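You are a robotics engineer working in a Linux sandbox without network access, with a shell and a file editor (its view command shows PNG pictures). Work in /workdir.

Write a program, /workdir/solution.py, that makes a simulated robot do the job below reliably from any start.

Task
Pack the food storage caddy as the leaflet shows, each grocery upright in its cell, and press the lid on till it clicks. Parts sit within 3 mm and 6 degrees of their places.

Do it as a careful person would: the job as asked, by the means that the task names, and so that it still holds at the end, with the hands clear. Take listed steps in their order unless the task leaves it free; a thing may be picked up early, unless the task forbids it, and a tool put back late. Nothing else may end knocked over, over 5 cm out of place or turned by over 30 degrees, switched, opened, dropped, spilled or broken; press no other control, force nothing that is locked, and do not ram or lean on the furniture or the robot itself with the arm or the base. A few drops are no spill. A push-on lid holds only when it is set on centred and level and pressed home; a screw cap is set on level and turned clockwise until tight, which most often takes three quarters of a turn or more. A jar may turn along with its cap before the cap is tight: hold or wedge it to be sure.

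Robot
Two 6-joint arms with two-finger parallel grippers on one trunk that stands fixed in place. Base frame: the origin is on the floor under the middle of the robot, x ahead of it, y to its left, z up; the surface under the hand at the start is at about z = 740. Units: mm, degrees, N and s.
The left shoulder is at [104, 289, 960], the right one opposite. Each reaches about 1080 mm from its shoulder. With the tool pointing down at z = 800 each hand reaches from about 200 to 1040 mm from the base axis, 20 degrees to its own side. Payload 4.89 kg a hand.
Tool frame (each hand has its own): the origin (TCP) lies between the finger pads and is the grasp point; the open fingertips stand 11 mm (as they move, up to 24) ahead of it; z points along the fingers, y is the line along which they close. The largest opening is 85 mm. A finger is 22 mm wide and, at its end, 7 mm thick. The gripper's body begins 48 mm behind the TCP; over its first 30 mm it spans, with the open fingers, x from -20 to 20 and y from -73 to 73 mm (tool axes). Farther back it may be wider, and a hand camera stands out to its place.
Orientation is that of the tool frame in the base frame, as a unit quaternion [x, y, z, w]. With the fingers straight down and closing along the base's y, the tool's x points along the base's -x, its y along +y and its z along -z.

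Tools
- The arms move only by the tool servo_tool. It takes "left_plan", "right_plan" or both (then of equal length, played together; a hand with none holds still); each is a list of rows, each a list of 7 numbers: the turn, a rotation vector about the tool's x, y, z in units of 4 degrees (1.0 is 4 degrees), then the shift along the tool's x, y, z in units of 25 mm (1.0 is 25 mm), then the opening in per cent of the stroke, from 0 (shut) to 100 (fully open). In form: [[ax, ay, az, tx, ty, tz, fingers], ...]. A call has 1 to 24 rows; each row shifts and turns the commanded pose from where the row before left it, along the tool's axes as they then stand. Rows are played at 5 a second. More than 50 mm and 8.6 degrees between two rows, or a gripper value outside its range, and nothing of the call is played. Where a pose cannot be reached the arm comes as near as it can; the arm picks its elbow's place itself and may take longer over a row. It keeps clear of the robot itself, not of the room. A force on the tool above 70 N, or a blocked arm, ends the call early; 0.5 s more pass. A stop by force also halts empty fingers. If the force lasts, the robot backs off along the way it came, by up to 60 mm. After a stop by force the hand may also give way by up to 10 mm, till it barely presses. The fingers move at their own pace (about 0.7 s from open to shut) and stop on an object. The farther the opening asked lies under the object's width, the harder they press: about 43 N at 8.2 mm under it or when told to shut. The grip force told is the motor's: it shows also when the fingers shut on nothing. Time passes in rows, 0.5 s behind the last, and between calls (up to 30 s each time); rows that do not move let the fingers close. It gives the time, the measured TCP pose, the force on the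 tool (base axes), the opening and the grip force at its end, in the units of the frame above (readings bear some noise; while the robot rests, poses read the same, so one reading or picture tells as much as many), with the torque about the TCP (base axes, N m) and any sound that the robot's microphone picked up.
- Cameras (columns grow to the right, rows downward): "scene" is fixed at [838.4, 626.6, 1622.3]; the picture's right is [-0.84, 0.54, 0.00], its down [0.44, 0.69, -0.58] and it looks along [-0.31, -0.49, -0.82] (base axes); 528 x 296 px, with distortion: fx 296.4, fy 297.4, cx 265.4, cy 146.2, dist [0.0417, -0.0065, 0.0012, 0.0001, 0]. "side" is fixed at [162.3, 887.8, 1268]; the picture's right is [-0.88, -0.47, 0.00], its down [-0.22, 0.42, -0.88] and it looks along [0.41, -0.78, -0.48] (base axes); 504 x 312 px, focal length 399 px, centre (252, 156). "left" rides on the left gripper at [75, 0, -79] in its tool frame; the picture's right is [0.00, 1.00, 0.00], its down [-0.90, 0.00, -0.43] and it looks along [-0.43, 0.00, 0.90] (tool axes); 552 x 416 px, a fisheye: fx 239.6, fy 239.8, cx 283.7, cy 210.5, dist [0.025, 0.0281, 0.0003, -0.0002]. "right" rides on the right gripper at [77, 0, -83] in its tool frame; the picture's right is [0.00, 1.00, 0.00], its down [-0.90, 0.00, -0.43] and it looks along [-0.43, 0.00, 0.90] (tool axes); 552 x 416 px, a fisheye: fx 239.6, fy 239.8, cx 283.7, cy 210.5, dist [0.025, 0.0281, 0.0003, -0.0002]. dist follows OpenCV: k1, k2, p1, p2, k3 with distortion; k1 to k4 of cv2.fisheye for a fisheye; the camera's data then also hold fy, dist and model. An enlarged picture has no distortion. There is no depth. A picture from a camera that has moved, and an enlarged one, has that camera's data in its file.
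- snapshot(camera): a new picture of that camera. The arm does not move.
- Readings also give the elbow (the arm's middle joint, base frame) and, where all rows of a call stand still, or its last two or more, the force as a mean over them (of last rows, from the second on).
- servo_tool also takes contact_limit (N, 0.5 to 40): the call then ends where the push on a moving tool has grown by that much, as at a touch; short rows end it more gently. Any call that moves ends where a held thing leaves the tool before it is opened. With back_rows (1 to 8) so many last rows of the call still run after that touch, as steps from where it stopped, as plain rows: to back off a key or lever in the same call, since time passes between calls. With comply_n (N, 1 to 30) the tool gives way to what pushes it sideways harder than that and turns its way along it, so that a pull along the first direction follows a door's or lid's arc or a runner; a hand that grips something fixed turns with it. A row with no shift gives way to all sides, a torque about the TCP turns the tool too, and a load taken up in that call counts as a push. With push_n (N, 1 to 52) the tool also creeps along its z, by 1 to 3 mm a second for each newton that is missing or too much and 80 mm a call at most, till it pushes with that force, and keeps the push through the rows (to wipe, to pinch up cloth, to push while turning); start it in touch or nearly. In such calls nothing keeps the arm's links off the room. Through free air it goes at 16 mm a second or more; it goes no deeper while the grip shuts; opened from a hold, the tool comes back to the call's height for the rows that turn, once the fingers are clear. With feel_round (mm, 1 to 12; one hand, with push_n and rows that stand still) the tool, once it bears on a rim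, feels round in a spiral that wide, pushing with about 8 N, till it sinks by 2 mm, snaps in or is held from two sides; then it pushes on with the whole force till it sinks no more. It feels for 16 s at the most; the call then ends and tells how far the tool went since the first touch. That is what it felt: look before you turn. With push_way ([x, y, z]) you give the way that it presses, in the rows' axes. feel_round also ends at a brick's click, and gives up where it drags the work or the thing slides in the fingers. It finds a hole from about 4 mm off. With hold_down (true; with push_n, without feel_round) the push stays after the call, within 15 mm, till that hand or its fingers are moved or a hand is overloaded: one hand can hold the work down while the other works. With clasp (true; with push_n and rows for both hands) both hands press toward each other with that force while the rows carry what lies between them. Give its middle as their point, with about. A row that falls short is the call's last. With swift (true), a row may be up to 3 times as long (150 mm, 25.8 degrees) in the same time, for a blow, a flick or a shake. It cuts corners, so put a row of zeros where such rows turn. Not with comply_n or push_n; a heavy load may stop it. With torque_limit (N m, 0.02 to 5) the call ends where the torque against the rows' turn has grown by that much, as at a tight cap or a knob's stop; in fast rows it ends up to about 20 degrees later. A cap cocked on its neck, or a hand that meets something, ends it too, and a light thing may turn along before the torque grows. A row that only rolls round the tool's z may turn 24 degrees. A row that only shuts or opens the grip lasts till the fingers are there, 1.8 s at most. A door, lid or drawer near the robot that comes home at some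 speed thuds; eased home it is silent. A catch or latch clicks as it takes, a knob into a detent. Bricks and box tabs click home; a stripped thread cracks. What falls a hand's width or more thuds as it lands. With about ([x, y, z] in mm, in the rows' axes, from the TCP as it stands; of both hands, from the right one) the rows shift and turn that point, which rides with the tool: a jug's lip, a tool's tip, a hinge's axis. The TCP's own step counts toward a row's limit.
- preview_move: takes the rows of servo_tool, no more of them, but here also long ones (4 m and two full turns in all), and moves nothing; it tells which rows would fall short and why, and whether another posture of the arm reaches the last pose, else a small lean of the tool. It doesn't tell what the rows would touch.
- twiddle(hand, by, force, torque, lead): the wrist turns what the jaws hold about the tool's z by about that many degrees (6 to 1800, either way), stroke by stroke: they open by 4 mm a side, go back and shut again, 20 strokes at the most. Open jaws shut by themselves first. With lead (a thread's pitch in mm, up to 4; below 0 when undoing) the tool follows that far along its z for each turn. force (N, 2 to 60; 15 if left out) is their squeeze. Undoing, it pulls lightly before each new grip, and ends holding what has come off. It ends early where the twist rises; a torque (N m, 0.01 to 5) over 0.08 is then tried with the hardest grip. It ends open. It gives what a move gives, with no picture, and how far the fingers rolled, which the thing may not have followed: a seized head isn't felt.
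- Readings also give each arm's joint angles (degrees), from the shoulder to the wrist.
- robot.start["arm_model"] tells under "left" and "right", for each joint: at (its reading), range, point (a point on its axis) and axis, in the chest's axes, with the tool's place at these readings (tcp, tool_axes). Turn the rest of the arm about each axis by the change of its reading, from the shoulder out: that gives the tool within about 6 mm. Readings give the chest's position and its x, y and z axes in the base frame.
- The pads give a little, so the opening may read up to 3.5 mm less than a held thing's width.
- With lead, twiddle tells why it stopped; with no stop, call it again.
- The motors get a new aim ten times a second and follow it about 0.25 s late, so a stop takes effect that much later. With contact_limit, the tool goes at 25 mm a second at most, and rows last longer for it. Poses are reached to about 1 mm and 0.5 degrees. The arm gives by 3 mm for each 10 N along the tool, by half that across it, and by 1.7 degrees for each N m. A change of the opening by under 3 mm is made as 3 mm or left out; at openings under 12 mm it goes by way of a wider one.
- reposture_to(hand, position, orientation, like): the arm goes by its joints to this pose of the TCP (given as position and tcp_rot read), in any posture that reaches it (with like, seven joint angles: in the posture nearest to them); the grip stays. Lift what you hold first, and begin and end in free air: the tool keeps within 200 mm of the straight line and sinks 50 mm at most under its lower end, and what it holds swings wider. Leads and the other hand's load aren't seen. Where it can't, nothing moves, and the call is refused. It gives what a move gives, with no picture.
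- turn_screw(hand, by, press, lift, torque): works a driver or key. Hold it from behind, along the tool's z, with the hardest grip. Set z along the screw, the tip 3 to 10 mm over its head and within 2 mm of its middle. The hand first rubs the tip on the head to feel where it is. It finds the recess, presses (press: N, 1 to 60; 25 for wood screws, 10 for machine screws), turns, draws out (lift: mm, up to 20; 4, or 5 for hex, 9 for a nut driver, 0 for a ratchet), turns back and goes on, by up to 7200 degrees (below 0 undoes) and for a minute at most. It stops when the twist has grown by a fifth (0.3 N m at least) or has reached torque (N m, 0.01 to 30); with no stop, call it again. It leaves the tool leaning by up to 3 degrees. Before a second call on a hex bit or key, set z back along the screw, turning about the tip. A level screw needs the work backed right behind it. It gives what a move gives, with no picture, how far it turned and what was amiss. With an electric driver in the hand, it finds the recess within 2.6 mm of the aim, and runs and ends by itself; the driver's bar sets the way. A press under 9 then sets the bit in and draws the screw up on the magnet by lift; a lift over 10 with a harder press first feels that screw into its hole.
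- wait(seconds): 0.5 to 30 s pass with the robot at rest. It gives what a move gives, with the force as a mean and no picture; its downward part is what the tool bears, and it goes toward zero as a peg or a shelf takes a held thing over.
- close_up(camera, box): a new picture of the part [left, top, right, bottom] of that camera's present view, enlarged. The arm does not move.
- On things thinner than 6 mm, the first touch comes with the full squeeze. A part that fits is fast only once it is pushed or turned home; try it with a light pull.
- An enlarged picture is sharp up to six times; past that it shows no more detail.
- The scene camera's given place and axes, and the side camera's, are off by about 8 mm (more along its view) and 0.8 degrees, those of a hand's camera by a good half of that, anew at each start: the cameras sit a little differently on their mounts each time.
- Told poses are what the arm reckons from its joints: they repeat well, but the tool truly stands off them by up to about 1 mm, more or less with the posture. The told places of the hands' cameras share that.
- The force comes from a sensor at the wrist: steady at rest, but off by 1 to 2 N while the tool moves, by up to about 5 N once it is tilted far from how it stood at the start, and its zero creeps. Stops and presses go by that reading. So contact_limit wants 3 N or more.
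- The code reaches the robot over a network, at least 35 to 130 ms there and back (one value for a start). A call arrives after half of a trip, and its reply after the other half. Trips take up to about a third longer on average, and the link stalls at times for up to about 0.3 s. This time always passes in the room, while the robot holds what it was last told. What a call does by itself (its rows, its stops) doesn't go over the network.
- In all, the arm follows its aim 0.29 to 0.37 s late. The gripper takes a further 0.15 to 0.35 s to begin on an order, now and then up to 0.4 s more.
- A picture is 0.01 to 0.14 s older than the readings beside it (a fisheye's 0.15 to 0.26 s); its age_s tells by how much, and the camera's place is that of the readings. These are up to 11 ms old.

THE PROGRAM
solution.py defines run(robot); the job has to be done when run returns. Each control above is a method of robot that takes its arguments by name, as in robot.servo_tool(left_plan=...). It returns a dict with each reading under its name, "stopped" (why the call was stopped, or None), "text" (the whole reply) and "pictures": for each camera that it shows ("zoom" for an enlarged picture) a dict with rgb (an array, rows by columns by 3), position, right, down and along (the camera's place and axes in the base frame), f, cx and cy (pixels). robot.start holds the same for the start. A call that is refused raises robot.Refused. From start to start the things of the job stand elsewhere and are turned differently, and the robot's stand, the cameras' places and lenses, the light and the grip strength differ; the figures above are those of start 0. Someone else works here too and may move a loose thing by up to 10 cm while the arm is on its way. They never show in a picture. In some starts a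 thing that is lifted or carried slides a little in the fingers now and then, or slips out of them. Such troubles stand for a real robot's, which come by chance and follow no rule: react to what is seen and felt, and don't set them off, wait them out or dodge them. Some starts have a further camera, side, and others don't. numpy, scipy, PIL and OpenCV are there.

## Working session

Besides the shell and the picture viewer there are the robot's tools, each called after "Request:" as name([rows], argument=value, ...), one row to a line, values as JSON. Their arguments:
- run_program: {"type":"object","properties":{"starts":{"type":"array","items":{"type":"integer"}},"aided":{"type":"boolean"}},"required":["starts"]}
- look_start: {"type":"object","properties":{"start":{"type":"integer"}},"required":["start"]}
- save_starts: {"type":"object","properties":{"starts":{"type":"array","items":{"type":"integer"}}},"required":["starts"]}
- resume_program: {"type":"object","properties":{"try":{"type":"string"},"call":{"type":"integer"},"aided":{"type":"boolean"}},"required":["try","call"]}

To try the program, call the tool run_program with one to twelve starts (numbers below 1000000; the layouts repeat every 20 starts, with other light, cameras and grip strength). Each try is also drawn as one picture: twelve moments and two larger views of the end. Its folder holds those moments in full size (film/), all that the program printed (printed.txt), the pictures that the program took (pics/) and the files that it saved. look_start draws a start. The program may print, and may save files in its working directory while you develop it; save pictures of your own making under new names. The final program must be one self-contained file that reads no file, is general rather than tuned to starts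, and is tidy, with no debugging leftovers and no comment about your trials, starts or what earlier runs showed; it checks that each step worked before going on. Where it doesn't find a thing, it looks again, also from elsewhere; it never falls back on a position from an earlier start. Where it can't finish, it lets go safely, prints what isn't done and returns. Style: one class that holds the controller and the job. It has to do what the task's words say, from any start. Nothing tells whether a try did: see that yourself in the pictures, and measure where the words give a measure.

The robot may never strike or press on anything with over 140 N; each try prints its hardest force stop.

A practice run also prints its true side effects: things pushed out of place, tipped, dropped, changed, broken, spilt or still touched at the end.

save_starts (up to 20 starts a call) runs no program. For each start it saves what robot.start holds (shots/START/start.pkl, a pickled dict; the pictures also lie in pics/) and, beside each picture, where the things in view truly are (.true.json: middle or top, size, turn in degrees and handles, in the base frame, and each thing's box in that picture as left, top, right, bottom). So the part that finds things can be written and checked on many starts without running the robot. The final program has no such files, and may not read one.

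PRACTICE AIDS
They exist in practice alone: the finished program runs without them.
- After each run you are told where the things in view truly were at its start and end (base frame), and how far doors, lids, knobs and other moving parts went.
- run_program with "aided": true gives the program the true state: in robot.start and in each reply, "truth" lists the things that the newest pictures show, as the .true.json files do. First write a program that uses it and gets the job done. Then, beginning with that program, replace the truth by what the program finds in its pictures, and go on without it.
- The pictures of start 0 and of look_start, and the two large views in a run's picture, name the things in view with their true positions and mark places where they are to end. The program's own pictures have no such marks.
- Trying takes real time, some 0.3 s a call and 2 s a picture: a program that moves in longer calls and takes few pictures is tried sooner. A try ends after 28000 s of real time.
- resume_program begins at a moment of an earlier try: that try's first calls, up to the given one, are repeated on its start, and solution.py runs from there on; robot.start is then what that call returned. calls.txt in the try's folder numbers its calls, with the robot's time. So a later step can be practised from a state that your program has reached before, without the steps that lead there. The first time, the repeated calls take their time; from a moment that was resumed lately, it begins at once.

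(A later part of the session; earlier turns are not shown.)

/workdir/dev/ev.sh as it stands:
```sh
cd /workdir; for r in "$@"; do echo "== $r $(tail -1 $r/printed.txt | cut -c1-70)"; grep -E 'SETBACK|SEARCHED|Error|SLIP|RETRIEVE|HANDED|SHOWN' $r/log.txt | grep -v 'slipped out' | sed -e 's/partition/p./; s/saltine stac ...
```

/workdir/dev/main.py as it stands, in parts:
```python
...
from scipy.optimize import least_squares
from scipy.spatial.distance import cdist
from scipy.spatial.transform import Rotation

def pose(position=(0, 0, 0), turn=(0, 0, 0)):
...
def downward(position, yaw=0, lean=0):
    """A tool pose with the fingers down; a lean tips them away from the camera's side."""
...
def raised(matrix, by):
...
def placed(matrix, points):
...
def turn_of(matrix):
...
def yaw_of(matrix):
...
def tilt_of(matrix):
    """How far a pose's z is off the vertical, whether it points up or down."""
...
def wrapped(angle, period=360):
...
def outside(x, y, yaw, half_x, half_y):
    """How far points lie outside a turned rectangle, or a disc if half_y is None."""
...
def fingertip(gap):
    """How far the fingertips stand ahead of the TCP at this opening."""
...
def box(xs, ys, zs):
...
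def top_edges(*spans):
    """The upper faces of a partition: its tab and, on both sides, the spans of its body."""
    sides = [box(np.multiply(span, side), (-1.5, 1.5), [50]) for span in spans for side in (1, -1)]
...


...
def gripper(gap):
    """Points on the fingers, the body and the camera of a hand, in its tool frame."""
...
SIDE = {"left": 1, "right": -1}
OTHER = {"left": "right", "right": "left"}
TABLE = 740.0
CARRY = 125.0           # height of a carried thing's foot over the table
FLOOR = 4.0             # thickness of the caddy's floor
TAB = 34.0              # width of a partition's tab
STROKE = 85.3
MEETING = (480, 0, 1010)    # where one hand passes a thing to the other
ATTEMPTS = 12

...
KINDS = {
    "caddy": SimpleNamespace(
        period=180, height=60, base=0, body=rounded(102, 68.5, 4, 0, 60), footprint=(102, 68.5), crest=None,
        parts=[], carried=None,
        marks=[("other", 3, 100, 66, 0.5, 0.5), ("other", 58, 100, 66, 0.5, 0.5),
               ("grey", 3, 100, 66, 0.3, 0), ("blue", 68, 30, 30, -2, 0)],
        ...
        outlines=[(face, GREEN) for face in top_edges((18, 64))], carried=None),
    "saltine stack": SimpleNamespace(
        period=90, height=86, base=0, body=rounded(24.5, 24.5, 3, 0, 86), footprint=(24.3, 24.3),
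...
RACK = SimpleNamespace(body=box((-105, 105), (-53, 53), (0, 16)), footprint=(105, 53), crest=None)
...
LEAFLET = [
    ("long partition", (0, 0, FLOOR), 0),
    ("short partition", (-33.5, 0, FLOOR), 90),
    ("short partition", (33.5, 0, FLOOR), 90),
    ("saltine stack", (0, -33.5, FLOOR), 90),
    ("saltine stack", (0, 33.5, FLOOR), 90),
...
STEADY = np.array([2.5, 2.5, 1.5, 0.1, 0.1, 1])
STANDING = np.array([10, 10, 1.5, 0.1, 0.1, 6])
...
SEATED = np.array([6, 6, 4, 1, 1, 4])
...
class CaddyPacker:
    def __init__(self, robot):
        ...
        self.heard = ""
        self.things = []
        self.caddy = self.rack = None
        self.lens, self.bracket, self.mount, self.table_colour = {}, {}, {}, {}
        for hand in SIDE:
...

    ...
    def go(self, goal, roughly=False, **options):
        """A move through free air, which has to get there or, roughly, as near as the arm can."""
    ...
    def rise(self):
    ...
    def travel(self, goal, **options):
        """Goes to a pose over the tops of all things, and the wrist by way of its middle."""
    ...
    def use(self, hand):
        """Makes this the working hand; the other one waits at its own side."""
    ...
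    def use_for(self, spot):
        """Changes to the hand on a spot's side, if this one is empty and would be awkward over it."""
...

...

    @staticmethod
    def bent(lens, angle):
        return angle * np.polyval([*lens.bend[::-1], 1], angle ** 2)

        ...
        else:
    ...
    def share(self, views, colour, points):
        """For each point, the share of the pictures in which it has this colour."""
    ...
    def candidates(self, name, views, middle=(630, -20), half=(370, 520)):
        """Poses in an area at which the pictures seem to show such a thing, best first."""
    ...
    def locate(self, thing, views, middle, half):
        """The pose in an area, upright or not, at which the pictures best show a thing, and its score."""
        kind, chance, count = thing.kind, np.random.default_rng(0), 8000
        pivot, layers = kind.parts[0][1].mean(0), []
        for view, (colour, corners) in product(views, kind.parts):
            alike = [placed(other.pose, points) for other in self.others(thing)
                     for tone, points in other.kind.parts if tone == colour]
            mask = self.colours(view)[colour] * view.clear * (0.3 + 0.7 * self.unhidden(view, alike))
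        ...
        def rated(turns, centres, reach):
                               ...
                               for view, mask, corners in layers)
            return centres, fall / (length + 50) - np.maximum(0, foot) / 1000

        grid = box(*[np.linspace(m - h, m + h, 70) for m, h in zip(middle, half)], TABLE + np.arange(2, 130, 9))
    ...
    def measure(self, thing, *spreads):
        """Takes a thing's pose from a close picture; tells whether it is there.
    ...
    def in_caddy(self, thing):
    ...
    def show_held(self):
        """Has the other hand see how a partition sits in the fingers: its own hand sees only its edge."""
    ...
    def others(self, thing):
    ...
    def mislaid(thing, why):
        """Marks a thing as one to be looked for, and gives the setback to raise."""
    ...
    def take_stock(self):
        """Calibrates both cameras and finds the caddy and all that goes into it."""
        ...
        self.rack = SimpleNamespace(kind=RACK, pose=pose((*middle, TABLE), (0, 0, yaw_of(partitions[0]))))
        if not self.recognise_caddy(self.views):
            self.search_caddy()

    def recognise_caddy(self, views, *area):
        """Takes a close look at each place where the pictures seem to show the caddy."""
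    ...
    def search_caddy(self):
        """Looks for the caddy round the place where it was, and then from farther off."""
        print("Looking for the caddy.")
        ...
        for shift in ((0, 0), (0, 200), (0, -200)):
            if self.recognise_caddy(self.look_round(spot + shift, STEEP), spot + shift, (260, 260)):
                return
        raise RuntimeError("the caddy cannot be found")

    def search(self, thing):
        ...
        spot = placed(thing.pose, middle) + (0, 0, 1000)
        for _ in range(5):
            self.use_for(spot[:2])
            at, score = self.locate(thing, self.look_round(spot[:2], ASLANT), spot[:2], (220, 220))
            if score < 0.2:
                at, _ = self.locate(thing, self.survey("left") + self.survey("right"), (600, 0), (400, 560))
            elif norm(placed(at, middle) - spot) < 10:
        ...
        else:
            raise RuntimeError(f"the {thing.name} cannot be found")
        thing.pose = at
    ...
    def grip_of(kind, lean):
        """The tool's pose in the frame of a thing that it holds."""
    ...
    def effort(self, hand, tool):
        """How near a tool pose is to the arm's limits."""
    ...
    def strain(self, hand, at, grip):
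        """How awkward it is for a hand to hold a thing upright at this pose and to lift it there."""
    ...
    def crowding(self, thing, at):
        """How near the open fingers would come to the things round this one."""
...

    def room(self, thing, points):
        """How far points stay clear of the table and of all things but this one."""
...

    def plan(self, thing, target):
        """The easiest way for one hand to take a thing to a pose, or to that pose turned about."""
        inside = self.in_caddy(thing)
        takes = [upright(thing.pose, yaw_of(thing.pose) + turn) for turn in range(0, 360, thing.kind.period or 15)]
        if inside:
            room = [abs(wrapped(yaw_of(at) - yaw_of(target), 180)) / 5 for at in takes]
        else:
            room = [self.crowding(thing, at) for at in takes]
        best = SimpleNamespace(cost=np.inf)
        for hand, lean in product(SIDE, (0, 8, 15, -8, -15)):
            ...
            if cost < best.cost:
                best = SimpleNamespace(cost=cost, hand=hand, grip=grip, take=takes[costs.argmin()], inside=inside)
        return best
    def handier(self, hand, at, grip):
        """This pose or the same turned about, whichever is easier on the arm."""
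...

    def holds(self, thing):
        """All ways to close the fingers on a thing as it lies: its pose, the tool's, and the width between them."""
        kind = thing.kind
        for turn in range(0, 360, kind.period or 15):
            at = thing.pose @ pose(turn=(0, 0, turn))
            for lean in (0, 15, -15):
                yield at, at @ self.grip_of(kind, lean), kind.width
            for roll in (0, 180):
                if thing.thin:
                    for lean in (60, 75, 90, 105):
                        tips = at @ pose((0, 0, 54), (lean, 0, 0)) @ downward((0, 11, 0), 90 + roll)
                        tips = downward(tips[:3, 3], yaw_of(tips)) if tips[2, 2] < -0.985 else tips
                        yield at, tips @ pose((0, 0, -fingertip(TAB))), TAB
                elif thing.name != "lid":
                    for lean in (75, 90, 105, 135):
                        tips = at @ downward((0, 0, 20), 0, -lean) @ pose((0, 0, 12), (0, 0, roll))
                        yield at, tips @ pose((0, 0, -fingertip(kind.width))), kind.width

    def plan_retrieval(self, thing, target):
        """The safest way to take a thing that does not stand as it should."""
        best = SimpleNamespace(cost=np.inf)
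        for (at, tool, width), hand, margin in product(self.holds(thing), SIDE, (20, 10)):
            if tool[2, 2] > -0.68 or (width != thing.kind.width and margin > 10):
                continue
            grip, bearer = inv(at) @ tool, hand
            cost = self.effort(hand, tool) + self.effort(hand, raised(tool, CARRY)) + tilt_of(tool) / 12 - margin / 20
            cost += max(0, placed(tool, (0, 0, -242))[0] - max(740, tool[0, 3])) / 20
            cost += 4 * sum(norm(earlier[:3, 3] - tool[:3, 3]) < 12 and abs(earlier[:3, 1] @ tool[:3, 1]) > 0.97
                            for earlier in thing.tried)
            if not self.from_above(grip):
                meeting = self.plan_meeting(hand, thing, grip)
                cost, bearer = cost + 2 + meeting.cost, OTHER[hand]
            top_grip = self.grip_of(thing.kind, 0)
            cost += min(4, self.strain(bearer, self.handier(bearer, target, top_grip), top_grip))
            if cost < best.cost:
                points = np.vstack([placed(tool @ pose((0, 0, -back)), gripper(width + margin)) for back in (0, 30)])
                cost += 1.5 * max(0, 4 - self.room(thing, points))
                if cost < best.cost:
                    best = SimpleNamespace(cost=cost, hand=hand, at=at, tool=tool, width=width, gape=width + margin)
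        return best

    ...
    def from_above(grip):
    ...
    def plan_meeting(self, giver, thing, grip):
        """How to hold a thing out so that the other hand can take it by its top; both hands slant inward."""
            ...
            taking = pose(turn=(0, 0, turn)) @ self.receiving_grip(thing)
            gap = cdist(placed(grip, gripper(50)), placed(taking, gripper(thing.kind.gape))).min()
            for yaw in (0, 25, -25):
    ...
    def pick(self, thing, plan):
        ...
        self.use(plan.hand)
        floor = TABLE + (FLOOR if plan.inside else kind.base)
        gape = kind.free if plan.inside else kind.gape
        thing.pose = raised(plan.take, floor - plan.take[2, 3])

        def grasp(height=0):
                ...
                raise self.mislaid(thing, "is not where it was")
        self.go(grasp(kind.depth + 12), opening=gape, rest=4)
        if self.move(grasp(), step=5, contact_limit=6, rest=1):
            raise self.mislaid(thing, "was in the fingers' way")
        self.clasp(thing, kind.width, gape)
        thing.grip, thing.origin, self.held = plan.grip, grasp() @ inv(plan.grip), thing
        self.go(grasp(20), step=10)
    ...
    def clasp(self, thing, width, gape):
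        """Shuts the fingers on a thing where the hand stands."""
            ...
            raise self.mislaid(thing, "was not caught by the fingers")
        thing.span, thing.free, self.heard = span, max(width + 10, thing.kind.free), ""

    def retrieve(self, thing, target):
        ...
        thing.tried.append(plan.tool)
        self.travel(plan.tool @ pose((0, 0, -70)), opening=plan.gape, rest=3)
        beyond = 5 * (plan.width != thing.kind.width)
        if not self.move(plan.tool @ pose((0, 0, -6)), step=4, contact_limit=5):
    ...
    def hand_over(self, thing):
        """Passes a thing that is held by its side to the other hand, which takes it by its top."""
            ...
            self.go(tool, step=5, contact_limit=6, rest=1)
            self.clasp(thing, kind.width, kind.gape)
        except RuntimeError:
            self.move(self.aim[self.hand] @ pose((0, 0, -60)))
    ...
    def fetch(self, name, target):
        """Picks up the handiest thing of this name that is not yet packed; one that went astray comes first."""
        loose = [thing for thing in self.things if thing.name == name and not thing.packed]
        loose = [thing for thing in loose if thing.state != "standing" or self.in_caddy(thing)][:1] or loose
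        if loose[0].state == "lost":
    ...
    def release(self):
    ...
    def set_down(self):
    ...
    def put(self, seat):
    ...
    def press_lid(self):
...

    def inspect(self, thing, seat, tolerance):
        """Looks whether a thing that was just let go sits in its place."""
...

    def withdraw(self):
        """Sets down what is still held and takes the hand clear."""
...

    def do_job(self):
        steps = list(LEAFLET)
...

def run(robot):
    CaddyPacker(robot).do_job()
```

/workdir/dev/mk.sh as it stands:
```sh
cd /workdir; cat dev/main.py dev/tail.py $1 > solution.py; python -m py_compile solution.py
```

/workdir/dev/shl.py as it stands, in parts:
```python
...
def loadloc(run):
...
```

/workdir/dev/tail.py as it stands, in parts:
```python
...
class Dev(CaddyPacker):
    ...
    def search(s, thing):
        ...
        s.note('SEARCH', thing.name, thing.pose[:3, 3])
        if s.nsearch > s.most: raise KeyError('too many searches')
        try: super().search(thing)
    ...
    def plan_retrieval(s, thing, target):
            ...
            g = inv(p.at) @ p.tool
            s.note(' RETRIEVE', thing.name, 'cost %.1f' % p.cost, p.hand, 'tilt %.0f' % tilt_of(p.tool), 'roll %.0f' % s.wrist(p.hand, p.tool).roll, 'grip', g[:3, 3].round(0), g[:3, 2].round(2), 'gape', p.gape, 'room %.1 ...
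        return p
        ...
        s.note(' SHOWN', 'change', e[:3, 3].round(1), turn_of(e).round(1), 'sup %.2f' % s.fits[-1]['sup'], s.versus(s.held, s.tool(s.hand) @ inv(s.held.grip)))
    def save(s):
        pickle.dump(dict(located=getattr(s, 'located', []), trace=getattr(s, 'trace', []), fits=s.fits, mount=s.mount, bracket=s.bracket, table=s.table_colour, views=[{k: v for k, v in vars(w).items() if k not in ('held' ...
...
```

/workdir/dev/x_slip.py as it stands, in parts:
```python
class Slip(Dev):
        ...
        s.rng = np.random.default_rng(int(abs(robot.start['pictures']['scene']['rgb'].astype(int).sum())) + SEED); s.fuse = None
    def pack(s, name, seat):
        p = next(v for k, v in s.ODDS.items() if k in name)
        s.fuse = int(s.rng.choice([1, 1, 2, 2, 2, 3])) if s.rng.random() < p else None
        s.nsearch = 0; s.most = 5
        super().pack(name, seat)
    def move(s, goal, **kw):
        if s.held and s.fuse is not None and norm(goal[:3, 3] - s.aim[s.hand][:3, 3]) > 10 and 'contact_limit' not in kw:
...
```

View /workdir/v/b.png

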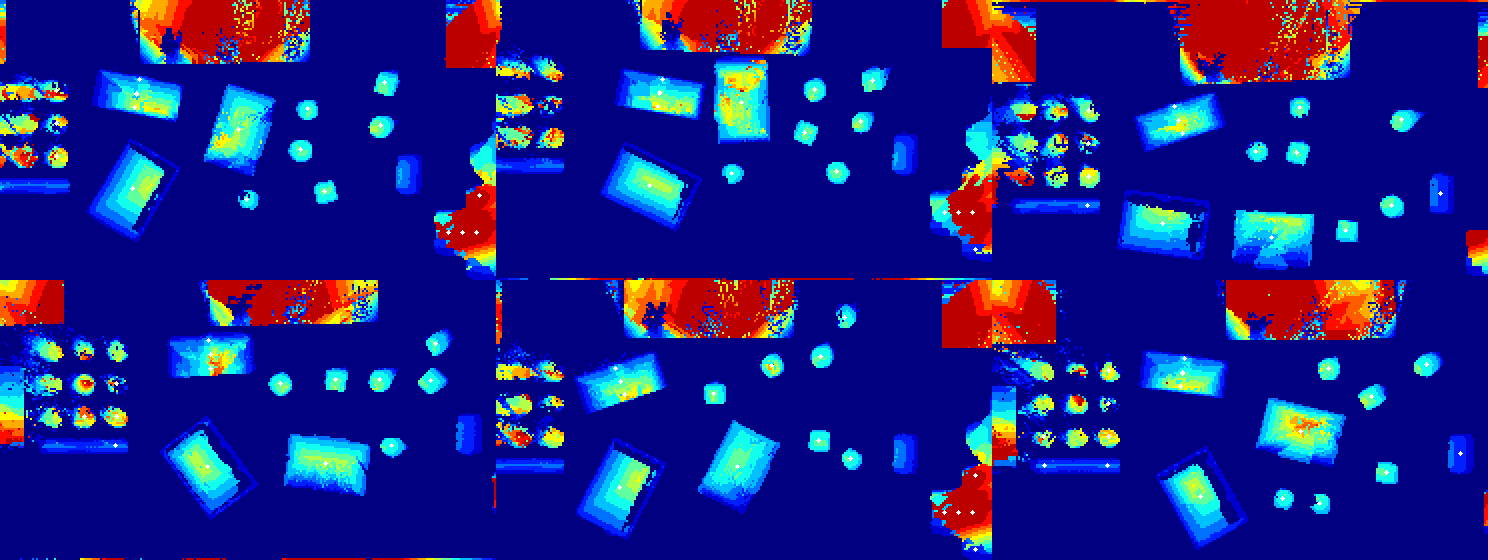

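```bash
cd /workdir && grep -h LOCATE runs/01[5-8]_*/log.txt | awk '{$1="";$2="";print}' | sed 's/partition/p./; s/saltine stack/salt/' | awk '{for(i=1;i<=NF;i++) if ($i ~ /^0\.[0-9][0-9]$/ && $i<0.36) {print; break}}' | cut -d' ' -f4- | sort | uniq -c | sort -k2,3 | cut -c1-110 | head -70; python dev/shl.py 018_start31 6 537 -169 856; grep LOCATE runs/018_start31/log.txt | sed -n 5,12p
```

```text
      1 can 0.08 [525. 204. 830.] tilt 126 err [ 19. -10. -43.] true tilt 0
      1 can 0.13 [557. 64. 786.] tilt 2 err [ 1. -0. 1.] true tilt 0
      1 can 0.14 [545. 194. 787.] tilt 1 err [-1. -0. 0.] true tilt 0
      1 can 0.15 [566. 64. 786.] tilt 1 err [ 0. -0. 1.] true tilt 0
      1 can 0.18 [557. 65. 787.] tilt 1 err [ 1. -1. 0.] true tilt 0
      1 can 0.19 [566. 65. 787.] tilt 2 err [ 0. -1. -0.] true tilt 0
      1 can 0.20 [557. 65. 786.] tilt 1 err [ 1. -1. 1.] true tilt 0
      1 can 0.22 [449. 31. 787.] tilt 1 err [-0. 0. 0.] true tilt 0
      1 can 0.22 [449. 31. 787.] tilt 1 err [0. 0. 0.] true tilt 0
      1 can 0.23 [449. 31. 787.] tilt 1 err [0. 0. 0.] true tilt 0
      1 can 0.23 [450. 30. 786.] tilt 2 err [-1. 1. 1.] true tilt 0
      1 can 0.23 [545. 194. 790.] tilt 2 err [-1. -0. -3.] true tilt 0
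      1 can 0.24 [566. 65. 786.] tilt 0 err [-0. -1. 1.] true tilt 0
      1 can 0.29 [798. 34. 783.] tilt 1 err [-0. 1. -0.] true tilt 0
      1 can 0.29 [799. 40. 783.] tilt 0 err [-0. 1. -0.] true tilt 0
      1 can 0.30 [ 669. -296. 783.] tilt 0 err [-1. 1. -0.] true tilt 0
      1 can 0.30 [799. 40. 783.] tilt 1 err [ 0. 1. -0.] true tilt 0
      1 can 0.30 [806. 39. 784.] tilt 0 err [ 1. 0. -1.] true tilt 0
      1 can 0.31 [816. 51. 783.] tilt 1 err [ 0. 1. -0.] true tilt 0
      1 can 0.32 [ 555. -233. 783.] tilt 1 err [-0. 1. -0.] true tilt 0
      1 can 0.32 [ 800. -189. 783.] tilt 0 err [-0. 1. -0.] true tilt 0
      1 can 0.32 [ 800. -189. 783.] tilt 1 err [-0. 1. -0.] true tilt 0
      1 can 0.32 [747. 23. 783.] tilt 1 err [ 2. -0. -0.] true tilt 0
      1 can 0.32 [816. 51. 783.] tilt 0 err [ 0. 1. -0.] true tilt 0
      1 can 0.33 [799. 35. 783.] tilt 1 err [-1. 0. -0.] true tilt 0
      1 can 0.33 [807. 39. 783.] tilt 1 err [ 0. 0. -0.] true tilt 0
      1 can 0.34 [ 668. -295. 783.] tilt 1 err [ 0. 0. -0.] true tilt 0
      1 can 0.34 [747. 24. 783.] tilt 1 err [ 2. -1. -0.] true tilt 0
      1 jar 0.06 [651. 429. 809.] tilt 13 err [ -70. -547. -25.] true tilt 0
      1 jar 0.06 [652. 428. 811.] tilt 13 err [ -71. -546. -27.] true tilt 0
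      1 jar 0.06 [652. 429. 810.] tilt 12 err [ -71. -547. -26.] true tilt 0
      1 jar 0.06 [656. 432. 807.] tilt 10 err [ -75. -550. -23.] true tilt 0
      1 jar 0.06 [656. 432. 807.] tilt 9 err [ -75. -550. -23.] true tilt 0
      1 jar 0.06 [657. 432. 807.] tilt 9 err [ -76. -550. -23.] true tilt 0
      2 jar 0.06 [652. 427. 812.] tilt 13 err [ -71. -545. -28.] true tilt 0
      2 jar 0.06 [652. 429. 809.] tilt 13 err [ -71. -547. -25.] true tilt 0
      1 jar 0.07 [ 535. -170. 853.] tilt 87 err [2. 1. 3.] true tilt 90
      1 jar 0.07 [651. 427. 812.] tilt 14 err [ -70. -545. -28.] true tilt 0
      1 jar 0.07 [651. 427. 812.] tilt 15 err [ -70. -545. -28.] true tilt 0
      1 jar 0.07 [651. 428. 809.] tilt 15 err [ -70. -546. -25.] true tilt 0
      1 jar 0.07 [652. 426. 813.] tilt 13 err [ -71. -544. -29.] true tilt 0
      1 jar 0.07 [652. 429. 809.] tilt 14 err [ -71. -547. -25.] true tilt 0
      1 jar 0.07 [652. 430. 808.] tilt 12 err [ -71. -548. -24.] true tilt 0
      2 jar 0.07 [651. 428. 809.] tilt 14 err [ -70. -546. -25.] true tilt 0
      2 jar 0.07 [652. 429. 809.] tilt 13 err [ -71. -547. -25.] true tilt 0
      1 jar 0.08 [ 534. -169. 853.] tilt 86 err [3. 0. 3.] true tilt 90
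      1 jar 0.08 [ 534. -170. 853.] tilt 87 err [3. 1. 3.] true tilt 90
      1 jar 0.08 [ 534. -170. 854.] tilt 87 err [3. 1. 2.] true tilt 90
      1 jar 0.08 [ 535. -170. 854.] tilt 89 err [2. 1. 2.] true tilt 90
      1 jar 0.12 [976. -89. 790.] tilt 31 err [-160. 60. -10.] true tilt 0
      1 jar 0.13 [658. 425. 812.] tilt 7 err [ -77. -543. -28.] true tilt 0
      1 jar 0.13 [659. 425. 812.] tilt 7 err [ -78. -543. -28.] true tilt 0
      1 jar 0.13 [741. 509. 813.] tilt 11 err [-160. -627. -29.] true tilt 0
      2 jar 0.13 [659. 425. 811.] tilt 6 err [ -78. -543. -27.] true tilt 0
      3 jar 0.13 [659. 424. 810.] tilt 7 err [ -78. -542. -26.] true tilt 0
      3 jar 0.13 [659. 424. 811.] tilt 6 err [ -78. -542. -27.] true tilt 0
      3 jar 0.13 [659. 424. 811.] tilt 7 err [ -78. -542. -27.] true tilt 0
      3 jar 0.13 [659. 425. 812.] tilt 6 err [ -78. -543. -28.] true tilt 0
      1 jar 0.14 [ 537. -169. 854.] tilt 88 err [-0. 0. 2.] true tilt 90
      1 jar 0.14 [ 538. -167. 853.] tilt 85 err [-1. -2. 3.] true tilt 90
      1 jar 0.14 [ 539. -167. 853.] tilt 85 err [-2. -2. 3.] true tilt 90
      2 jar 0.14 [ 536. -170. 855.] tilt 89 err [1. 1. 1.] true tilt 90
      1 jar 0.15 [ 538. -167. 853.] tilt 84 err [-1. -2. 3.] true tilt 90
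      2 jar 0.15 [ 537. -169. 854.] tilt 88 err [-0. 0. 2.] true tilt 90
      1 jar 0.21 [817. -30. 781.] tilt 2 err [-1. 1. -1.] true tilt 0
      1 jar 0.26 [ 611. -288. 766.] tilt 89 err [ 1. -1. -0.] true tilt 90
      1 jar 0.30 [ 797. -476. 766.] tilt 90 err [-2. -0. -0.] true tilt 90
      1 jar 0.32 [ 797. -476. 766.] tilt 90 err [-2. 0. -0.] true tilt 90
      1 jar 0.34 [ 611. -288. 766.] tilt 90 err [ 1. -1. -0.] true tilt 90
      1 jar 0.34 [ 637. -283. 766.] tilt 90 err [ 0. -1. -0.] true tilt 90
[383]  LOCATE 4 jar 0.30 [ 797. -476.  766.] tilt 90 err [-2. -0. -0.] true tilt 90
[397]  LOCATE 5 jar 0.32 [ 797. -476.  766.] tilt 90 err [-2.  0. -0.] true tilt 90
[465]  LOCATE 6 jar 0.14 [ 539. -167.  853.] tilt 85 err [-2. -2.  3.] true tilt 90
[516]  LOCATE 7 jar 0.07 [651. 427. 812.] tilt 14 err [ -70. -545.  -28.] true tilt 0
[531]  LOCATE 8 jar 0.13 [659. 425. 812.] tilt 6 err [ -78. -543.  -28.] true tilt 0
[580]  LOCATE 9 jar 0.06 [656. 432. 807.] tilt 10 err [ -75. -550.  -23.] true tilt 0
[595]  LOCATE 10 jar 0.13 [659. 425. 811.] tilt 6 err [ -78. -543.  -27.] true tilt 0
[644]  LOCATE 11 jar 0.06 [657. 432. 807.] tilt 9 err [ -76. -550.  -23.] true tilt 0
```

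View /workdir/v/b.png

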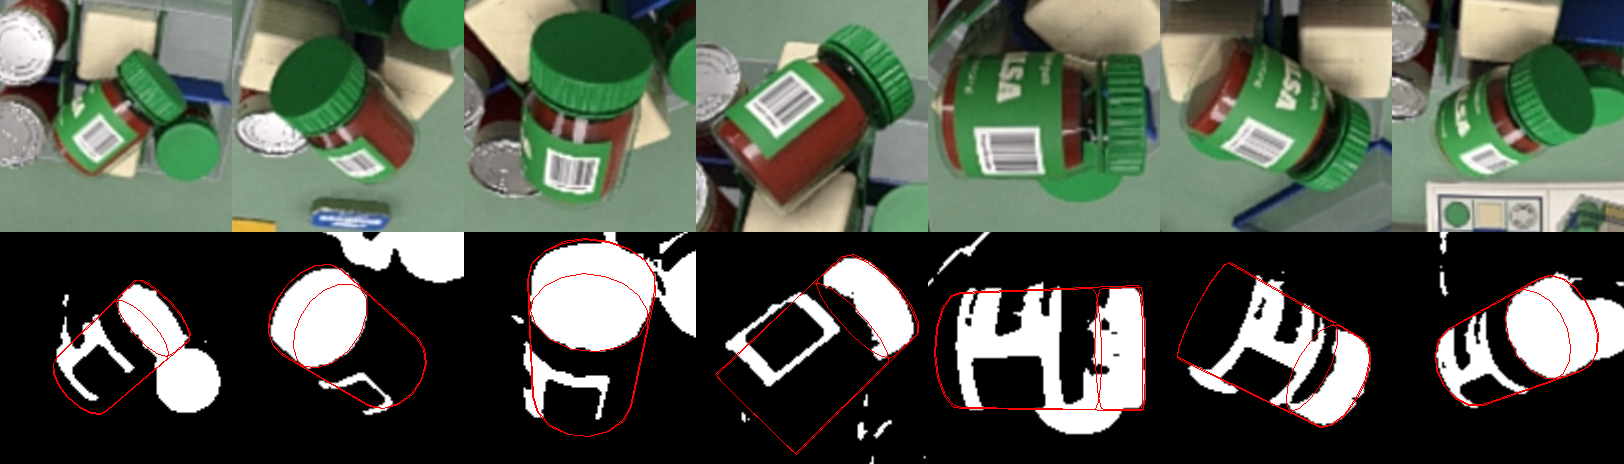

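```bash
cd /workdir && python - <<'EOF'
s=open('dev/main.py').read()
s=s.replace("from scipy.spatial.distance import cdist\n","from scipy.spatial import KDTree\n")
s=s.replace("self.caddy = self.rack = None\n","self.caddy = self.rack = self.foreign = None\n")
s=s.replace("""        kind, chance, count = thing.kind, np.random.default_rng(0), 8000
        pivot, layers = kind.parts[0][1].mean(0), []
""","""        kind, chance, count = thing.kind, np.random.default_rng(0), 8000
        pivot, layers = kind.parts[0][1].mean(0), []
        twins = [placed(other.pose, pivot) for other in self.others(thing) if other.kind is kind]
        taken = KDTree(np.vstack([self.foreign.data, *twins]))
""")
s=s.replace("""            return centres, fall / (length + 50) - np.maximum(0, foot) / 1000
""","""            overlap = np.maximum(0, 1 - taken.query(centres)[0] / (8 if thing.thin else 30))
            return centres, fall / (length + 50) - np.maximum(0, foot) / 1000 - 0.2 * overlap
""")
s=s.replace("""        if not self.recognise_caddy(self.views):
            self.search_caddy()
""","""        self.map_foreign_things()
        if not self.recognise_caddy(self.views):
            self.search_caddy()
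""")
s=s.replace("""    def recognise_caddy(self, views, *area):""","""    def map_foreign_things(self):
        \"\"\"Notes all else that stands on the table: the columns through which no picture shows the table.\"\"\"
        grid = box(range(300, 1000, 10), range(-660, 660, 10), TABLE + np.arange(10, 250, 10)).reshape(-1, 24, 3)
        grid = grid[np.all([outside(*placed(inv(known.pose), grid[:, 0]).T[:2], 0, *known.kind.footprint) > 20
                            for known in self.things + [self.rack]], 0)]
        self.foreign = KDTree(grid[np.minimum.accumulate(self.share(self.views, "other", grid), 1) > 0.85])

    def recognise_caddy(self, views, *area):""")
s=s.replace("gap = cdist(placed(grip, gripper(50)), placed(taking, gripper(thing.kind.gape))).min()","gap = KDTree(placed(grip, gripper(50))).query(placed(taking, gripper(thing.kind.gape)))[0].min()")
open('dev/main.py','w').write(s)
EOF
cat > dev/lf.py <<'EOF'
import sys; sys.path.insert(0,'/workdir/dev')
from shl import *
import time
FULL={'lid': 'caddy lid', 'can': 'tomato paste can', 'jar': 'salsa jar','caddy':'storage caddy'}
def mk(name,at,state='standing'): return SimpleNamespace(name=name,kind=KINDS[name],pose=at,thin='partition' in name,state=state,packed=False,origin=None,tried=[])
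def setup(run):
    P,L=loadloc(run); P.things=[]
    names=["caddy"]+[n for n,_,_ in LEAFLET]
    for n in dict.fromkeys(names):
        P.things+=[mk(n,at) for at in P.candidates(n,P.views)[:names.count(n)]]
    P.rack=SimpleNamespace(kind=RACK,pose=L[0]['rack']); P.map_foreign_things(); return P,L
def scene(P,l):
    th=mk(l['name'],l['at'],'lost'); P.things=[mk(n,at) for n,at in l['known']]+[th]; P.caddy=P.things[0]; return th
if __name__=='__main__':
  for run in sys.argv[1:]:
    P,L=setup(run); seen=set(); F=P.foreign
    for i,l in enumerate(L):
        if len(l['views'])>7: continue
        key=(l['name'],tuple((l['at'][:2,3]/30).round()))
        if key in seen or len(seen)>5: continue
        seen.add(key); th=scene(P,l); P.foreign=F
        at,s=P.locate(th,l['views'],l['middle'],l['half']); c=placed(at,th.kind.parts[0][1].mean(0)); m=placed(at,(0,0,th.kind.height/2))
        P.foreign=KDTree(np.r_[F.data,m+box(*[np.arange(-100,101,10) if th.thin or th.name=='lid' else np.arange(-50,51,10)]*3)])
        at2,s2=P.locate(th,l['views'],l['middle'],l['half'])
        print(run,i,l['name'][:7],'was %.2f now %.2f moved %.0f'%(l['score'],s,norm(m-placed(l['at'],(0,0,th.kind.height/2)))),'| false %.2f at'%s2,(placed(at2,(0,0,th.kind.height/2))-m).round(0),flush=True)
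EOF
(python dev/lf.py 018_start31 018_start30 018_start29 017_start20 > /tmp/a.txt &  python dev/lf.py 018_start21 018_start28 017_start23 017_start26 017_start16 > /tmp/b.txt; wait); cat /tmp/a.txt /tmp/b.txt
```

```text
018_start31 0 short p was 0.38 now 0.38 moved 0 | false 0.29 at [4. 0. 5.]
018_start31 2 saltine was 0.67 now 0.67 moved 0 | false 0.47 at [-0.  0.  0.]
018_start31 4 jar was 0.30 now 0.30 moved 0 | false 0.10 at [-0. -1.  1.]
018_start31 6 jar was 0.14 now 0.14 moved 0 | false 0.05 at [ 16.   3. -66.]
018_start31 8 jar was 0.13 now -0.02 moved 6 | false -0.02 at [88. 83. -1.]
018_start31 16 jar was 0.15 now 0.15 moved 0 | false 0.05 at [ 16.   2. -66.]
018_start30 0 can was 0.41 now 0.41 moved 0 | false 0.24 at [-0.  0.  1.]
018_start30 2 can was 0.32 now 0.32 moved 0 | false 0.14 at [-0. -0.  1.]
018_start30 4 jar was 0.21 now 0.16 moved 2 | false 0.06 at [173. -36.  -2.]
018_start30 5 jar was 0.12 now 0.16 moved 171 | false 0.09 at [-203. -244.    6.]
018_start30 7 jar was 0.34 now 0.34 moved 0 | false 0.16 at [-0.  0.  0.]
018_start30 8 jar was 0.34 now 0.34 moved 1 | false 0.15 at [-0.  0.  0.]
018_start29 0 saltine was 0.67 now 0.67 moved 0 | false 0.47 at [0. 0. 0.]
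018_start29 1 saltine was 0.66 now 0.66 moved 0 | false 0.46 at [ 0. -0. -0.]
018_start29 2 can was 0.18 now 0.18 moved 2 | false 0.04 at [245. -48. -19.]
018_start29 8 can was 0.34 now 0.34 moved 0 | false 0.16 at [ 0. -0.  0.]
018_start29 10 jar was 0.41 now 0.41 moved 0 | false 0.23 at [-0. -0. -0.]
017_start20 0 saltine was 0.69 now 0.69 moved 0 | false 0.49 at [-0.  0.  1.]
017_start20 2 saltine was 0.72 now 0.72 moved 0 | false 0.52 at [-0.  0.  1.]
017_start20 4 can was 0.58 now 0.58 moved 0 | false 0.42 at [ 0. -0. -1.]
017_start20 6 can was 0.08 now 0.21 moved 40 | false 0.03 at [235. -43.  -4.]
017_start20 8 can was 0.23 now 0.23 moved 1 | false 0.03 at [227. -38.  12.]
018_start21 0 can was 0.23 now 0.23 moved 0 | false 0.05 at [2. 4. 1.]
018_start21 4 can was 0.33 now 0.33 moved 0 | false 0.16 at [-0. -0.  1.]
018_start21 10 can was 0.32 now 0.32 moved 0 | false 0.14 at [-1. -0.  1.]
018_start21 12 lid was 0.52 now 0.52 moved 0 | false 0.35 at [ 0. -0.  0.]
018_start28 0 long pa was 0.61 now 0.61 moved 0 | false 0.49 at [-1. -1.  1.]
018_start28 2 short p was 0.51 now 0.51 moved 0 | false 0.34 at [-4. -0.  6.]
018_start28 4 saltine was 0.61 now 0.61 moved 0 | false 0.41 at [-0. -0. -0.]
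017_start23 0 can was 0.34 now 0.34 moved 0 | false 0.17 at [-0.  0.  1.]
017_start26 0 short p was 0.31 now 0.31 moved 1 | false 0.27 at [-1.  5.  5.]
017_start26 1 short p was 0.28 now 0.28 moved 2 | false 0.24 at [ -0.  -5. -15.]
017_start26 2 saltine was 0.74 now 0.74 moved 0 | false 0.55 at [-0. -0.  0.]
017_start16 0 jar was 0.36 now 0.36 moved 0 | false 0.18 at [0. 2. 2.]
```

```bash
cd /workdir && grep -l "caddy was not where" runs/*/log.txt; grep -h "MOVED storage" runs/01[0-8]*/log.txt | head -5; python - <<'EOF'
s=open('dev/main.py').read()
def rep(a,b,n=1):
    global s
    assert s.count(a)>=1,a
    assert n==0 or s.count(a)==n,(s.count(a),a)
    s=s.replace(a,b)
def between(a,b,new):
    global s
    i=s.index(a); j=s.index(b,i); s=s[:i]+new+s[j:]
rep("""        self.things = []
""","""        self.chance = np.random.default_rng(0)
        self.steps = [SimpleNamespace(name=name, seat=pose(foot, (0, 0, yaw)), thing=None, attempts=0, tolerance=2.2)
                      for name, foot, yaw in LEAFLET]
        self.things = []
""")
rep("kind, chance, count = thing.kind, np.random.default_rng(0), 8000","kind, chance, count = thing.kind, self.chance, 8000")
rep("""            if score < 0.2:
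""","""            if score < 0.11:
""")
rep("""        for _ in range(5):
            self.use_for(spot[:2])""","""        for _ in range(7):
            self.use_for(spot[:2])""")
rep("""raise RuntimeError(f"the {thing.name} cannot be found")""","""raise LookupError(f"the {thing.name} cannot be found")""")
between("    def room(self, thing, points):","    def plan(self, thing, target):",'''    def tightness(self, thing, points):
        """How near points come to the table and to all things but this one."""
        gaps = []
        for other in self.others(thing) + [self.rack]:
            x, y, z = placed(inv(other.pose), points).T
            aside = outside(x, y, 0, *other.kind.footprint)
            gap = np.max([aside, z - other.kind.body[:, 2].max(), -z], 0)
            gaps.append(np.maximum(gap, np.minimum(-3 - aside, z - FLOOR)) if other is self.caddy else gap)
            if other.kind.crest:
                gaps.append(np.max([outside(x, y, 0, *other.kind.crest), z - other.kind.height, -z], 0))
        return (max(0, 10 - np.min(gaps)) ** 2 / 12 + 1.5 * max(0, TABLE + 4 - points[:, 2].min())
                + max(0, 20 - self.foreign.query(points, distance_upper_bound=20)[0].min()) / 3)

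''')
rep("""        inside = self.in_caddy(thing)
""","")
rep("""        if inside:
            room = [abs(wrapped(yaw_of(at) - yaw_of(target), 180)) / 5 for at in takes]
        else:
            room = [self.crowding(thing, at) for at in takes]
""","""        room = [self.crowding(thing, at) for at in takes]
""")
rep(", inside=inside)",")")
between("    def holds(self, thing):","    @staticmethod\n    def from_above",'''    def holds(self, thing):
        """All ways to close the fingers on a thing as it lies.

        Each is the thing's pose once it is gripped, the tool's pose, the width between the fingers and a cost.
        """
        kind = thing.kind
        for turn in range(0, 360, kind.period or 15):
            at = thing.pose @ pose(turn=(0, 0, turn))
            if thing.thin:
                yield from self.pinches(kind, at)
                continue
            for lean, shallow in product((0, 15, -15), (0, 1)):
                yield at, at @ raised(self.grip_of(kind, lean), 10 * shallow), kind.width, 1.5 * shallow
            for lean, roll in product((75, 90, 105, 135) if thing.name != "lid" else (), (0, 180)):
                tips = at @ downward((0, 0, 20), 0, -lean) @ pose((0, 0, 12), (0, 0, roll))
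                yield at, tips @ pose((0, 0, -fingertip(kind.width))), kind.width, 0

    def pinches(self, kind, at):
        """The holds on a partition: on its faces along its top, which may right it a little, or across its tab."""
        beside = np.arange(kind.footprint[0] - 20, 30, -12)
        for along, lean, skew in product([0, *beside, *-beside], (0, 15, -15), (0, 10, -10, 20, -20)):
            spot, pivot = pose((along, 0, -20 * bool(along))), pose((0, 0, kind.height - kind.depth / 2))
            righted = at @ spot @ pivot @ pose(turn=(skew, 0, 0)) @ inv(spot @ pivot)
            yield righted, righted @ spot @ self.grip_of(kind, lean), kind.width, abs(along) / 50 + abs(skew) / 8
        for lean, roll in product((60, 75, 90, 105), (0, 180)):
            tips = at @ pose((0, 0, 54), (lean, 0, 0)) @ downward((0, 11, 0), 90 + roll)
            tips = downward(tips[:3, 3], yaw_of(tips)) if tips[2, 2] < -0.985 else tips
            yield at, tips @ pose((0, 0, -fingertip(TAB))), TAB, 0

    def plan_retrieval(self, thing, target):
        """The safest way to take a thing that does not stand as it should."""
        best = SimpleNamespace(cost=np.inf)
        for (at, tool, width, cost), hand, margin in product(self.holds(thing), SIDE, (20, 10)):
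            if tool[2, 2] > -0.6 or (width != thing.kind.width and margin > 10):
                continue
            grip, bearer = inv(at) @ tool, hand
            cost += self.effort(hand, tool) + self.effort(hand, raised(tool, CARRY)) + tilt_of(tool) / 12 - margin / 20
            cost += 6 * sum(norm(earlier[:3, 3] - tool[:3, 3]) < 14 and abs(earlier[:3, 1] @ tool[:3, 1]) > 0.97
                            for earlier in thing.tried)
            if cost >= best.cost:
                continue
            cost += self.tightness(thing, np.vstack([placed(tool @ pose((0, 0, -back)), gripper(width + margin))
                                                     for back in (0, 12, 25, 45, 70)]))
            if not self.from_above(grip):
                cost, bearer = cost + 2 + self.plan_meeting(hand, thing, grip).cost, OTHER[hand]
            top_grip = self.grip_of(thing.kind, 0)
            cost += min(4, self.strain(bearer, self.handier(bearer, target, top_grip), top_grip))
            if cost < best.cost:
                best = SimpleNamespace(cost=cost, hand=hand, at=at, tool=tool, width=width, gape=width + margin)
        return best

''')
rep("""        floor = TABLE + (FLOOR if plan.inside else kind.base)
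        gape = kind.free if plan.inside else kind.gape
""","""        floor = TABLE + kind.base
""")
rep("self.go(grasp(kind.depth + 12), opening=gape, rest=4)","self.go(grasp(kind.depth + 12), opening=kind.gape, rest=4)")
rep("self.clasp(thing, kind.width, gape)\n        thing.grip, thing.origin","self.clasp(thing, kind.width, kind.gape)\n        thing.grip, thing.origin")
rep("thing.span, thing.free, self.heard = span, max","thing.span, thing.free, self.heard = min(span, width), max")
rep("""        self.travel(plan.tool @ pose((0, 0, -70)), opening=plan.gape, rest=3)
""","""        self.opening[self.hand] = plan.gape
        self.travel(plan.tool @ pose((0, 0, -70)), contact_limit=8, rest=2)
""")
rep("""if thing.state != "standing" or self.in_caddy(thing)][:1] or loose""","""if thing.state != "standing"][:1] or loose""")
between("    def inspect(self, thing, seat, tolerance):","    def withdraw(self):",'''    def inspect(self, step):
        """Looks whether a thing sits in its place; if it does not, its step is to be done again."""
        thing = step.thing
        for shift in ((-30, 0, -45), (-50, 0, -95)) if thing.thin else ((0, 0, 0), (-20, 0, -50)):
            tool = self.handier(self.hand, self.caddy.pose @ step.seat, thing.grip) @ thing.grip
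            self.travel(raised(tool, thing.kind.depth + 25) @ pose(shift), roughly=True, opening=STROKE, rest=4)
            self.measure(self.caddy, STEADY, STANDING)
            thing.pose = self.caddy.pose @ step.seat
            if self.measure(thing, SEATED):
                break
        else:
            step.thing, thing.packed = None, False
            raise self.mislaid(thing, "is not seen in its place")
        error = inv(self.caddy.pose @ step.seat) @ thing.pose
        self.note("RESULT", thing.name, error[:3, 3], turn_of(error))
        askew = abs(wrapped(yaw_of(error), thing.kind.period)) if thing.kind.period else 0
        if norm(error[:2, 3]) > step.tolerance or abs(error[2, 3]) > 4 or askew > 4:
            step.thing, thing.packed, thing.state = None, False, "fallen"
            step.tolerance += 0.2
            raise RuntimeError(f"the {thing.name} does not sit in its place")
        step.tolerance = max(step.tolerance, norm(error[:2, 3]) + 0.5, 2.6)

    def review(self):
        """Looks again at all that is packed and could still be set right."""
        done = [step for step in self.steps if step.thing]
        for step in reversed(done):
            if step is done[-1] or not step.thing.thin:
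                grip = step.thing.grip
                if self.strain(self.hand, self.handier(self.hand, self.caddy.pose @ step.seat, grip), grip) > 100:
                    self.use(OTHER[self.hand])
                self.inspect(step)

    def attempt(self, step):
        """Makes one attempt at a step of the leaflet, going on from where the last one ended."""
        self.rise()
        if self.held and step.attempts % 4 == 0:
            self.set_down()
            self.review()
        elif step.name == "lid" and not self.held and all(thing.state == "standing" for thing in self.things):
            self.review()
        if not self.held:
            self.fetch(step.name, self.caddy.pose @ step.seat)
        thing = self.held
        if not self.from_above(thing.grip):
            self.hand_over(thing)
        elif thing.thin and step.attempts > 1:
            self.show_held()
        self.put(step.seat)
        if step.name == "lid":
            self.press_lid()
        self.release()
        step.thing, thing.packed = thing, True
        if step.name != "lid":
            self.inspect(step)

    def pack(self, step):
        if step.attempts == ATTEMPTS:
            raise RuntimeError(f"the {step.name} could not be put in its place")
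        step.attempts += 1
        try:
            self.attempt(step)
        except self.setbacks as setback:
            print(f"Setback: {setback}.")
            self.note("SETBACK", setback)

''')
between("    def do_job(self):","\n\ndef run(robot):",'''    def steps_left(self):
        return [step for step in self.steps if not step.thing]

    def do_job(self):
        try:
            self.take_stock()
            while self.steps_left():
                self.pack(self.steps_left()[0])
            print("The caddy is packed and its lid has clicked.")
        except (LookupError, *self.setbacks) as trouble:
            print(f"Stopped: {trouble}. Not done: {', '.join(step.name for step in self.steps_left())}.")
        self.withdraw()
''')
rep("ATTEMPTS = 12","ATTEMPTS = 15")
open('dev/main.py','w').write(s)

t=open('dev/tail.py').read()
t=t.replace("'room %.1f' % s.room(thing, placed(p.tool, gripper(p.gape))))","'skew %.0f' % tilt_of(inv(p.at) @ thing.pose), 'tight %.1f' % s.tightness(thing, placed(p.tool, gripper(p.gape))))")
t=t.replace("raise KeyError('too many searches')","raise TimeoutError('too many searches')")
t=t.replace("    def save(s):","    def review(s):\n        s.note('REVIEW'); super().review(); s.note('REVIEWED')\n    def save(s):")
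open('dev/tail.py','w').write(t)
x=open('dev/x_slip.py').read()
x=x.replace("""    def pack(s, name, seat):
        p = next(v for k, v in s.ODDS.items() if k in name)
        s.fuse = int(s.rng.choice([1, 1, 2, 2, 2, 3])) if s.rng.random() < p else None
        s.nsearch = 0; s.most = 5
        super().pack(name, seat)
""","""    def pack(s, step):
        if not step.attempts:
            p = next(v for k, v in s.ODDS.items() if k in step.name)
            s.fuse = int(s.rng.choice([1, 1, 2, 2, 2, 3])) if s.rng.random() < p else None
            s.nsearch = 0; s.most = 5
        super().pack(step)
""")
open('dev/x_slip.py','w').write(x)
EOF
cat > dev/pr.py <<'EOF'
import sys; sys.path.insert(0,'/workdir/dev')
from lf import *
for a in sys.argv[1:]:
    run,i=a.split(':'); P,L=setup(run); l=L[int(i)]; th=scene(P,l); P.hand='left'
    for k in range(4):
        t0=time.time(); p=P.plan_retrieval(th,P.caddy.pose); g=inv(p.at)@p.tool
        print(a,th.name,'tilt %.0f'%tilt_of(th.pose),'cost %.1f'%p.cost,p.hand,'tooltilt %.0f'%tilt_of(p.tool),'grip',g[:3,3].round(0),g[:3,2].round(2),'gape',p.gape,'skew %.0f'%tilt_of(inv(p.at)@th.pose),'tight %.1f'%P.tightness(th,placed(p.tool,gripper(p.gape))),'%.1fs'%(time.time()-t0))
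        th.tried.append(p.tool)
EOF
python dev/pr.py 018_start3:3 018_start12:1 018_start27:1 018_start31:6 018_start31:1 017_start20:8
```

```text
runs/010_start12/log.txt
[190]    MOVED storage caddy [531.  36. 770.] yaw -28.0 tilt 0 nearest before 5 tool at [ 460.6 -140.2  953.4]
[190]    MOVED storage caddy [600. -35. 770.] yaw -172.0 tilt 0 nearest before 24 tool at [378.9 -39.4 952.9]
[114]    MOVED storage caddy [634. 125. 770.] yaw 1.0 tilt 0 nearest before 6 tool at [677.6 228.8 947.4]
[190]    MOVED storage caddy [648. 121. 770.] yaw 3.0 tilt 0 nearest before 15 tool at [440.5 140.4 951.2]
[216]    MOVED storage caddy [655. 116. 770.] yaw 1.0 tilt 0 nearest before 9 tool at [691.5 179.9 952.5]
018_start3:3 long partition tilt 22 cost 2.6 left tooltilt 22 grip [77.  0. 59.] [ 0. -0. -1.] gape 23 skew 0 tight 0.1 0.5s
018_start3:3 long partition tilt 22 cost 2.9 left tooltilt 3 grip [-42.   0.  59.] [ 0.  0. -1.] gape 23 skew 20 tight 0.2 0.8s
018_start3:3 long partition tilt 22 cost 3.4 left tooltilt 13 grip [66. -0. 59.] [ 0.  0. -1.] gape 23 skew 10 tight 0.7 0.9s
018_start3:3 long partition tilt 22 cost 3.6 left tooltilt 3 grip [78.  0. 59.] [ 0.  0. -1.] gape 23 skew 20 tight 0.2 0.8s
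018_start12:1 long partition tilt 70 cost 10.6 left tooltilt 50 grip [-78.  -0.  59.] [ 0.  0. -1.] gape 13 skew 20 tight 2.9 0.5s
018_start12:1 long partition tilt 70 cost 12.6 left tooltilt 0 grip [ -1. -18.  72.] [ 0.06  0.93 -0.35] gape 44.0 skew 0 tight 4.0 0.4s
018_start12:1 long partition tilt 70 cost 16.1 left tooltilt 50 grip [-42.  -0.  59.] [ 0.  0. -1.] gape 13 skew 20 tight 8.0 0.5s
018_start12:1 long partition tilt 70 cost 16.4 left tooltilt 50 grip [-0.  0. 79.] [ 0.  0. -1.] gape 23 skew 20 tight 10.8 0.6s
018_start27:1 long partition tilt 56 cost 14.3 left tooltilt 36 grip [-72.   0.  58.] [ 0.26  0.   -0.97] gape 23 skew 20 tight 7.7 2.0s
018_start27:1 long partition tilt 56 cost 14.8 left tooltilt 45 grip [48.  0. 58.] [-0.26 -0.   -0.97] gape 13 skew 10 tight 8.7 2.0s
018_start27:1 long partition tilt 56 cost 15.1 right tooltilt 41 grip [-6. -0. 78.] [ 0.26 -0.   -0.97] gape 23 skew 20 tight 8.9 1.7s
018_start27:1 long partition tilt 56 cost 17.0 left tooltilt 45 grip [-35.   0.  58.] [-0.26 -0.   -0.97] gape 13 skew 10 tight 10.9 2.2s
018_start31:6 jar tilt 85 cost 2.2 left tooltilt 6 grip [ 9. -0. 20.] [-1. -0. -0.] gape 69 skew 0 tight 0.0 0.7s
018_start31:6 jar tilt 85 cost 5.7 left tooltilt 13 grip [ 9.  0. 20.] [-1. -0. -0.] gape 69 skew 0 tight 2.9 1.0s
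018_start31:6 jar tilt 85 cost 8.2 left tooltilt 6 grip [ 9. -0. 20.] [-1. -0. -0.] gape 69 skew 0 tight 0.0 0.9s
018_start31:6 jar tilt 85 cost 9.5 right tooltilt 27 grip [ 9. -0. 18.] [-0.97  0.    0.26] gape 69 skew 0 tight 5.6 0.8s
018_start31:1 short partition tilt 0 cost 0.4 left tooltilt 0 grip [32.  0. 59.] [ 0. -0. -1.] gape 23 skew 0 tight 0.0 0.3s
018_start31:1 short partition tilt 0 cost 0.4 left tooltilt 0 grip [-32.  -0.  59.] [ 0. -0. -1.] gape 23 skew 0 tight 0.0 0.5s
018_start31:1 short partition tilt 0 cost 4.5 left tooltilt 20 grip [-32.  -0.  59.] [ 0.  0. -1.] gape 23 skew 20 tight 0.0 0.7s
018_start31:1 short partition tilt 0 cost 4.5 left tooltilt 20 grip [32. -0. 59.] [ 0.  0. -1.] gape 23 skew 20 tight 0.0 0.7s
017_start20:8 can tilt 2 cost 0.7 left tooltilt 2 grip [-0. -0. 82.] [ 0.  0. -1.] gape 62 skew 0 tight 0.2 1.3s
017_start20:8 can tilt 2 cost 1.3 left tooltilt 2 grip [ 0.  0. 82.] [ 0. -0. -1.] gape 62 skew 0 tight 0.9 1.6s
017_start20:8 can tilt 2 cost 2.2 right tooltilt 2 grip [ 0. -0. 92.] [ 0.  0. -1.] gape 72 skew 0 tight 0.7 1.9s
017_start20:8 can tilt 2 cost 2.4 left tooltilt 2 grip [-0. -0. 82.] [ 0. -0. -1.] gape 62 skew 0 tight 2.0 1.4s
```

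```bash
cd /workdir && python - <<'EOF'
s=open('dev/main.py').read()
a="""            self.measure(self.caddy, STEADY, STANDING)
            thing.pose = self.caddy.pose @ step.seat
            if self.measure(thing, SEATED):
                break
        else:
"""
b="""            steady = self.measure(self.caddy, STEADY, STANDING)
            thing.pose = self.caddy.pose @ step.seat
            if self.measure(thing, SEATED):
                break
        else:
            if not steady:
                raise self.search_caddy()
"""
assert a in s; s=s.replace(a,b)
a="""                self.search_caddy()
                raise RuntimeError("the caddy was not where it had been")
"""
assert a in s; s=s.replace(a,"                raise self.search_caddy()\n")
a='''        """Looks for the caddy round the place where it was, and then from farther off."""'''
assert a in s; s=s.replace(a,'''        """Looks for the caddy round the place where it was, then farther off; gives the setback to raise."""''')
a="""(260, 260)):
                return
        raise RuntimeError("the caddy cannot be found")"""
assert a in s; s=s.replace(a,"""(260, 260)):
                return RuntimeError("the caddy was not where it had been")
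        raise LookupError("the caddy cannot be found")""")
open('dev/main.py','w').write(s)
EOF
sh dev/mk.sh dev/x_slip.py; sed -i 's/SLIP|RETRIEVE/SLIP|REVIEWED|RETRIEVE/' dev/ev.sh
```

```text
(no output)
```

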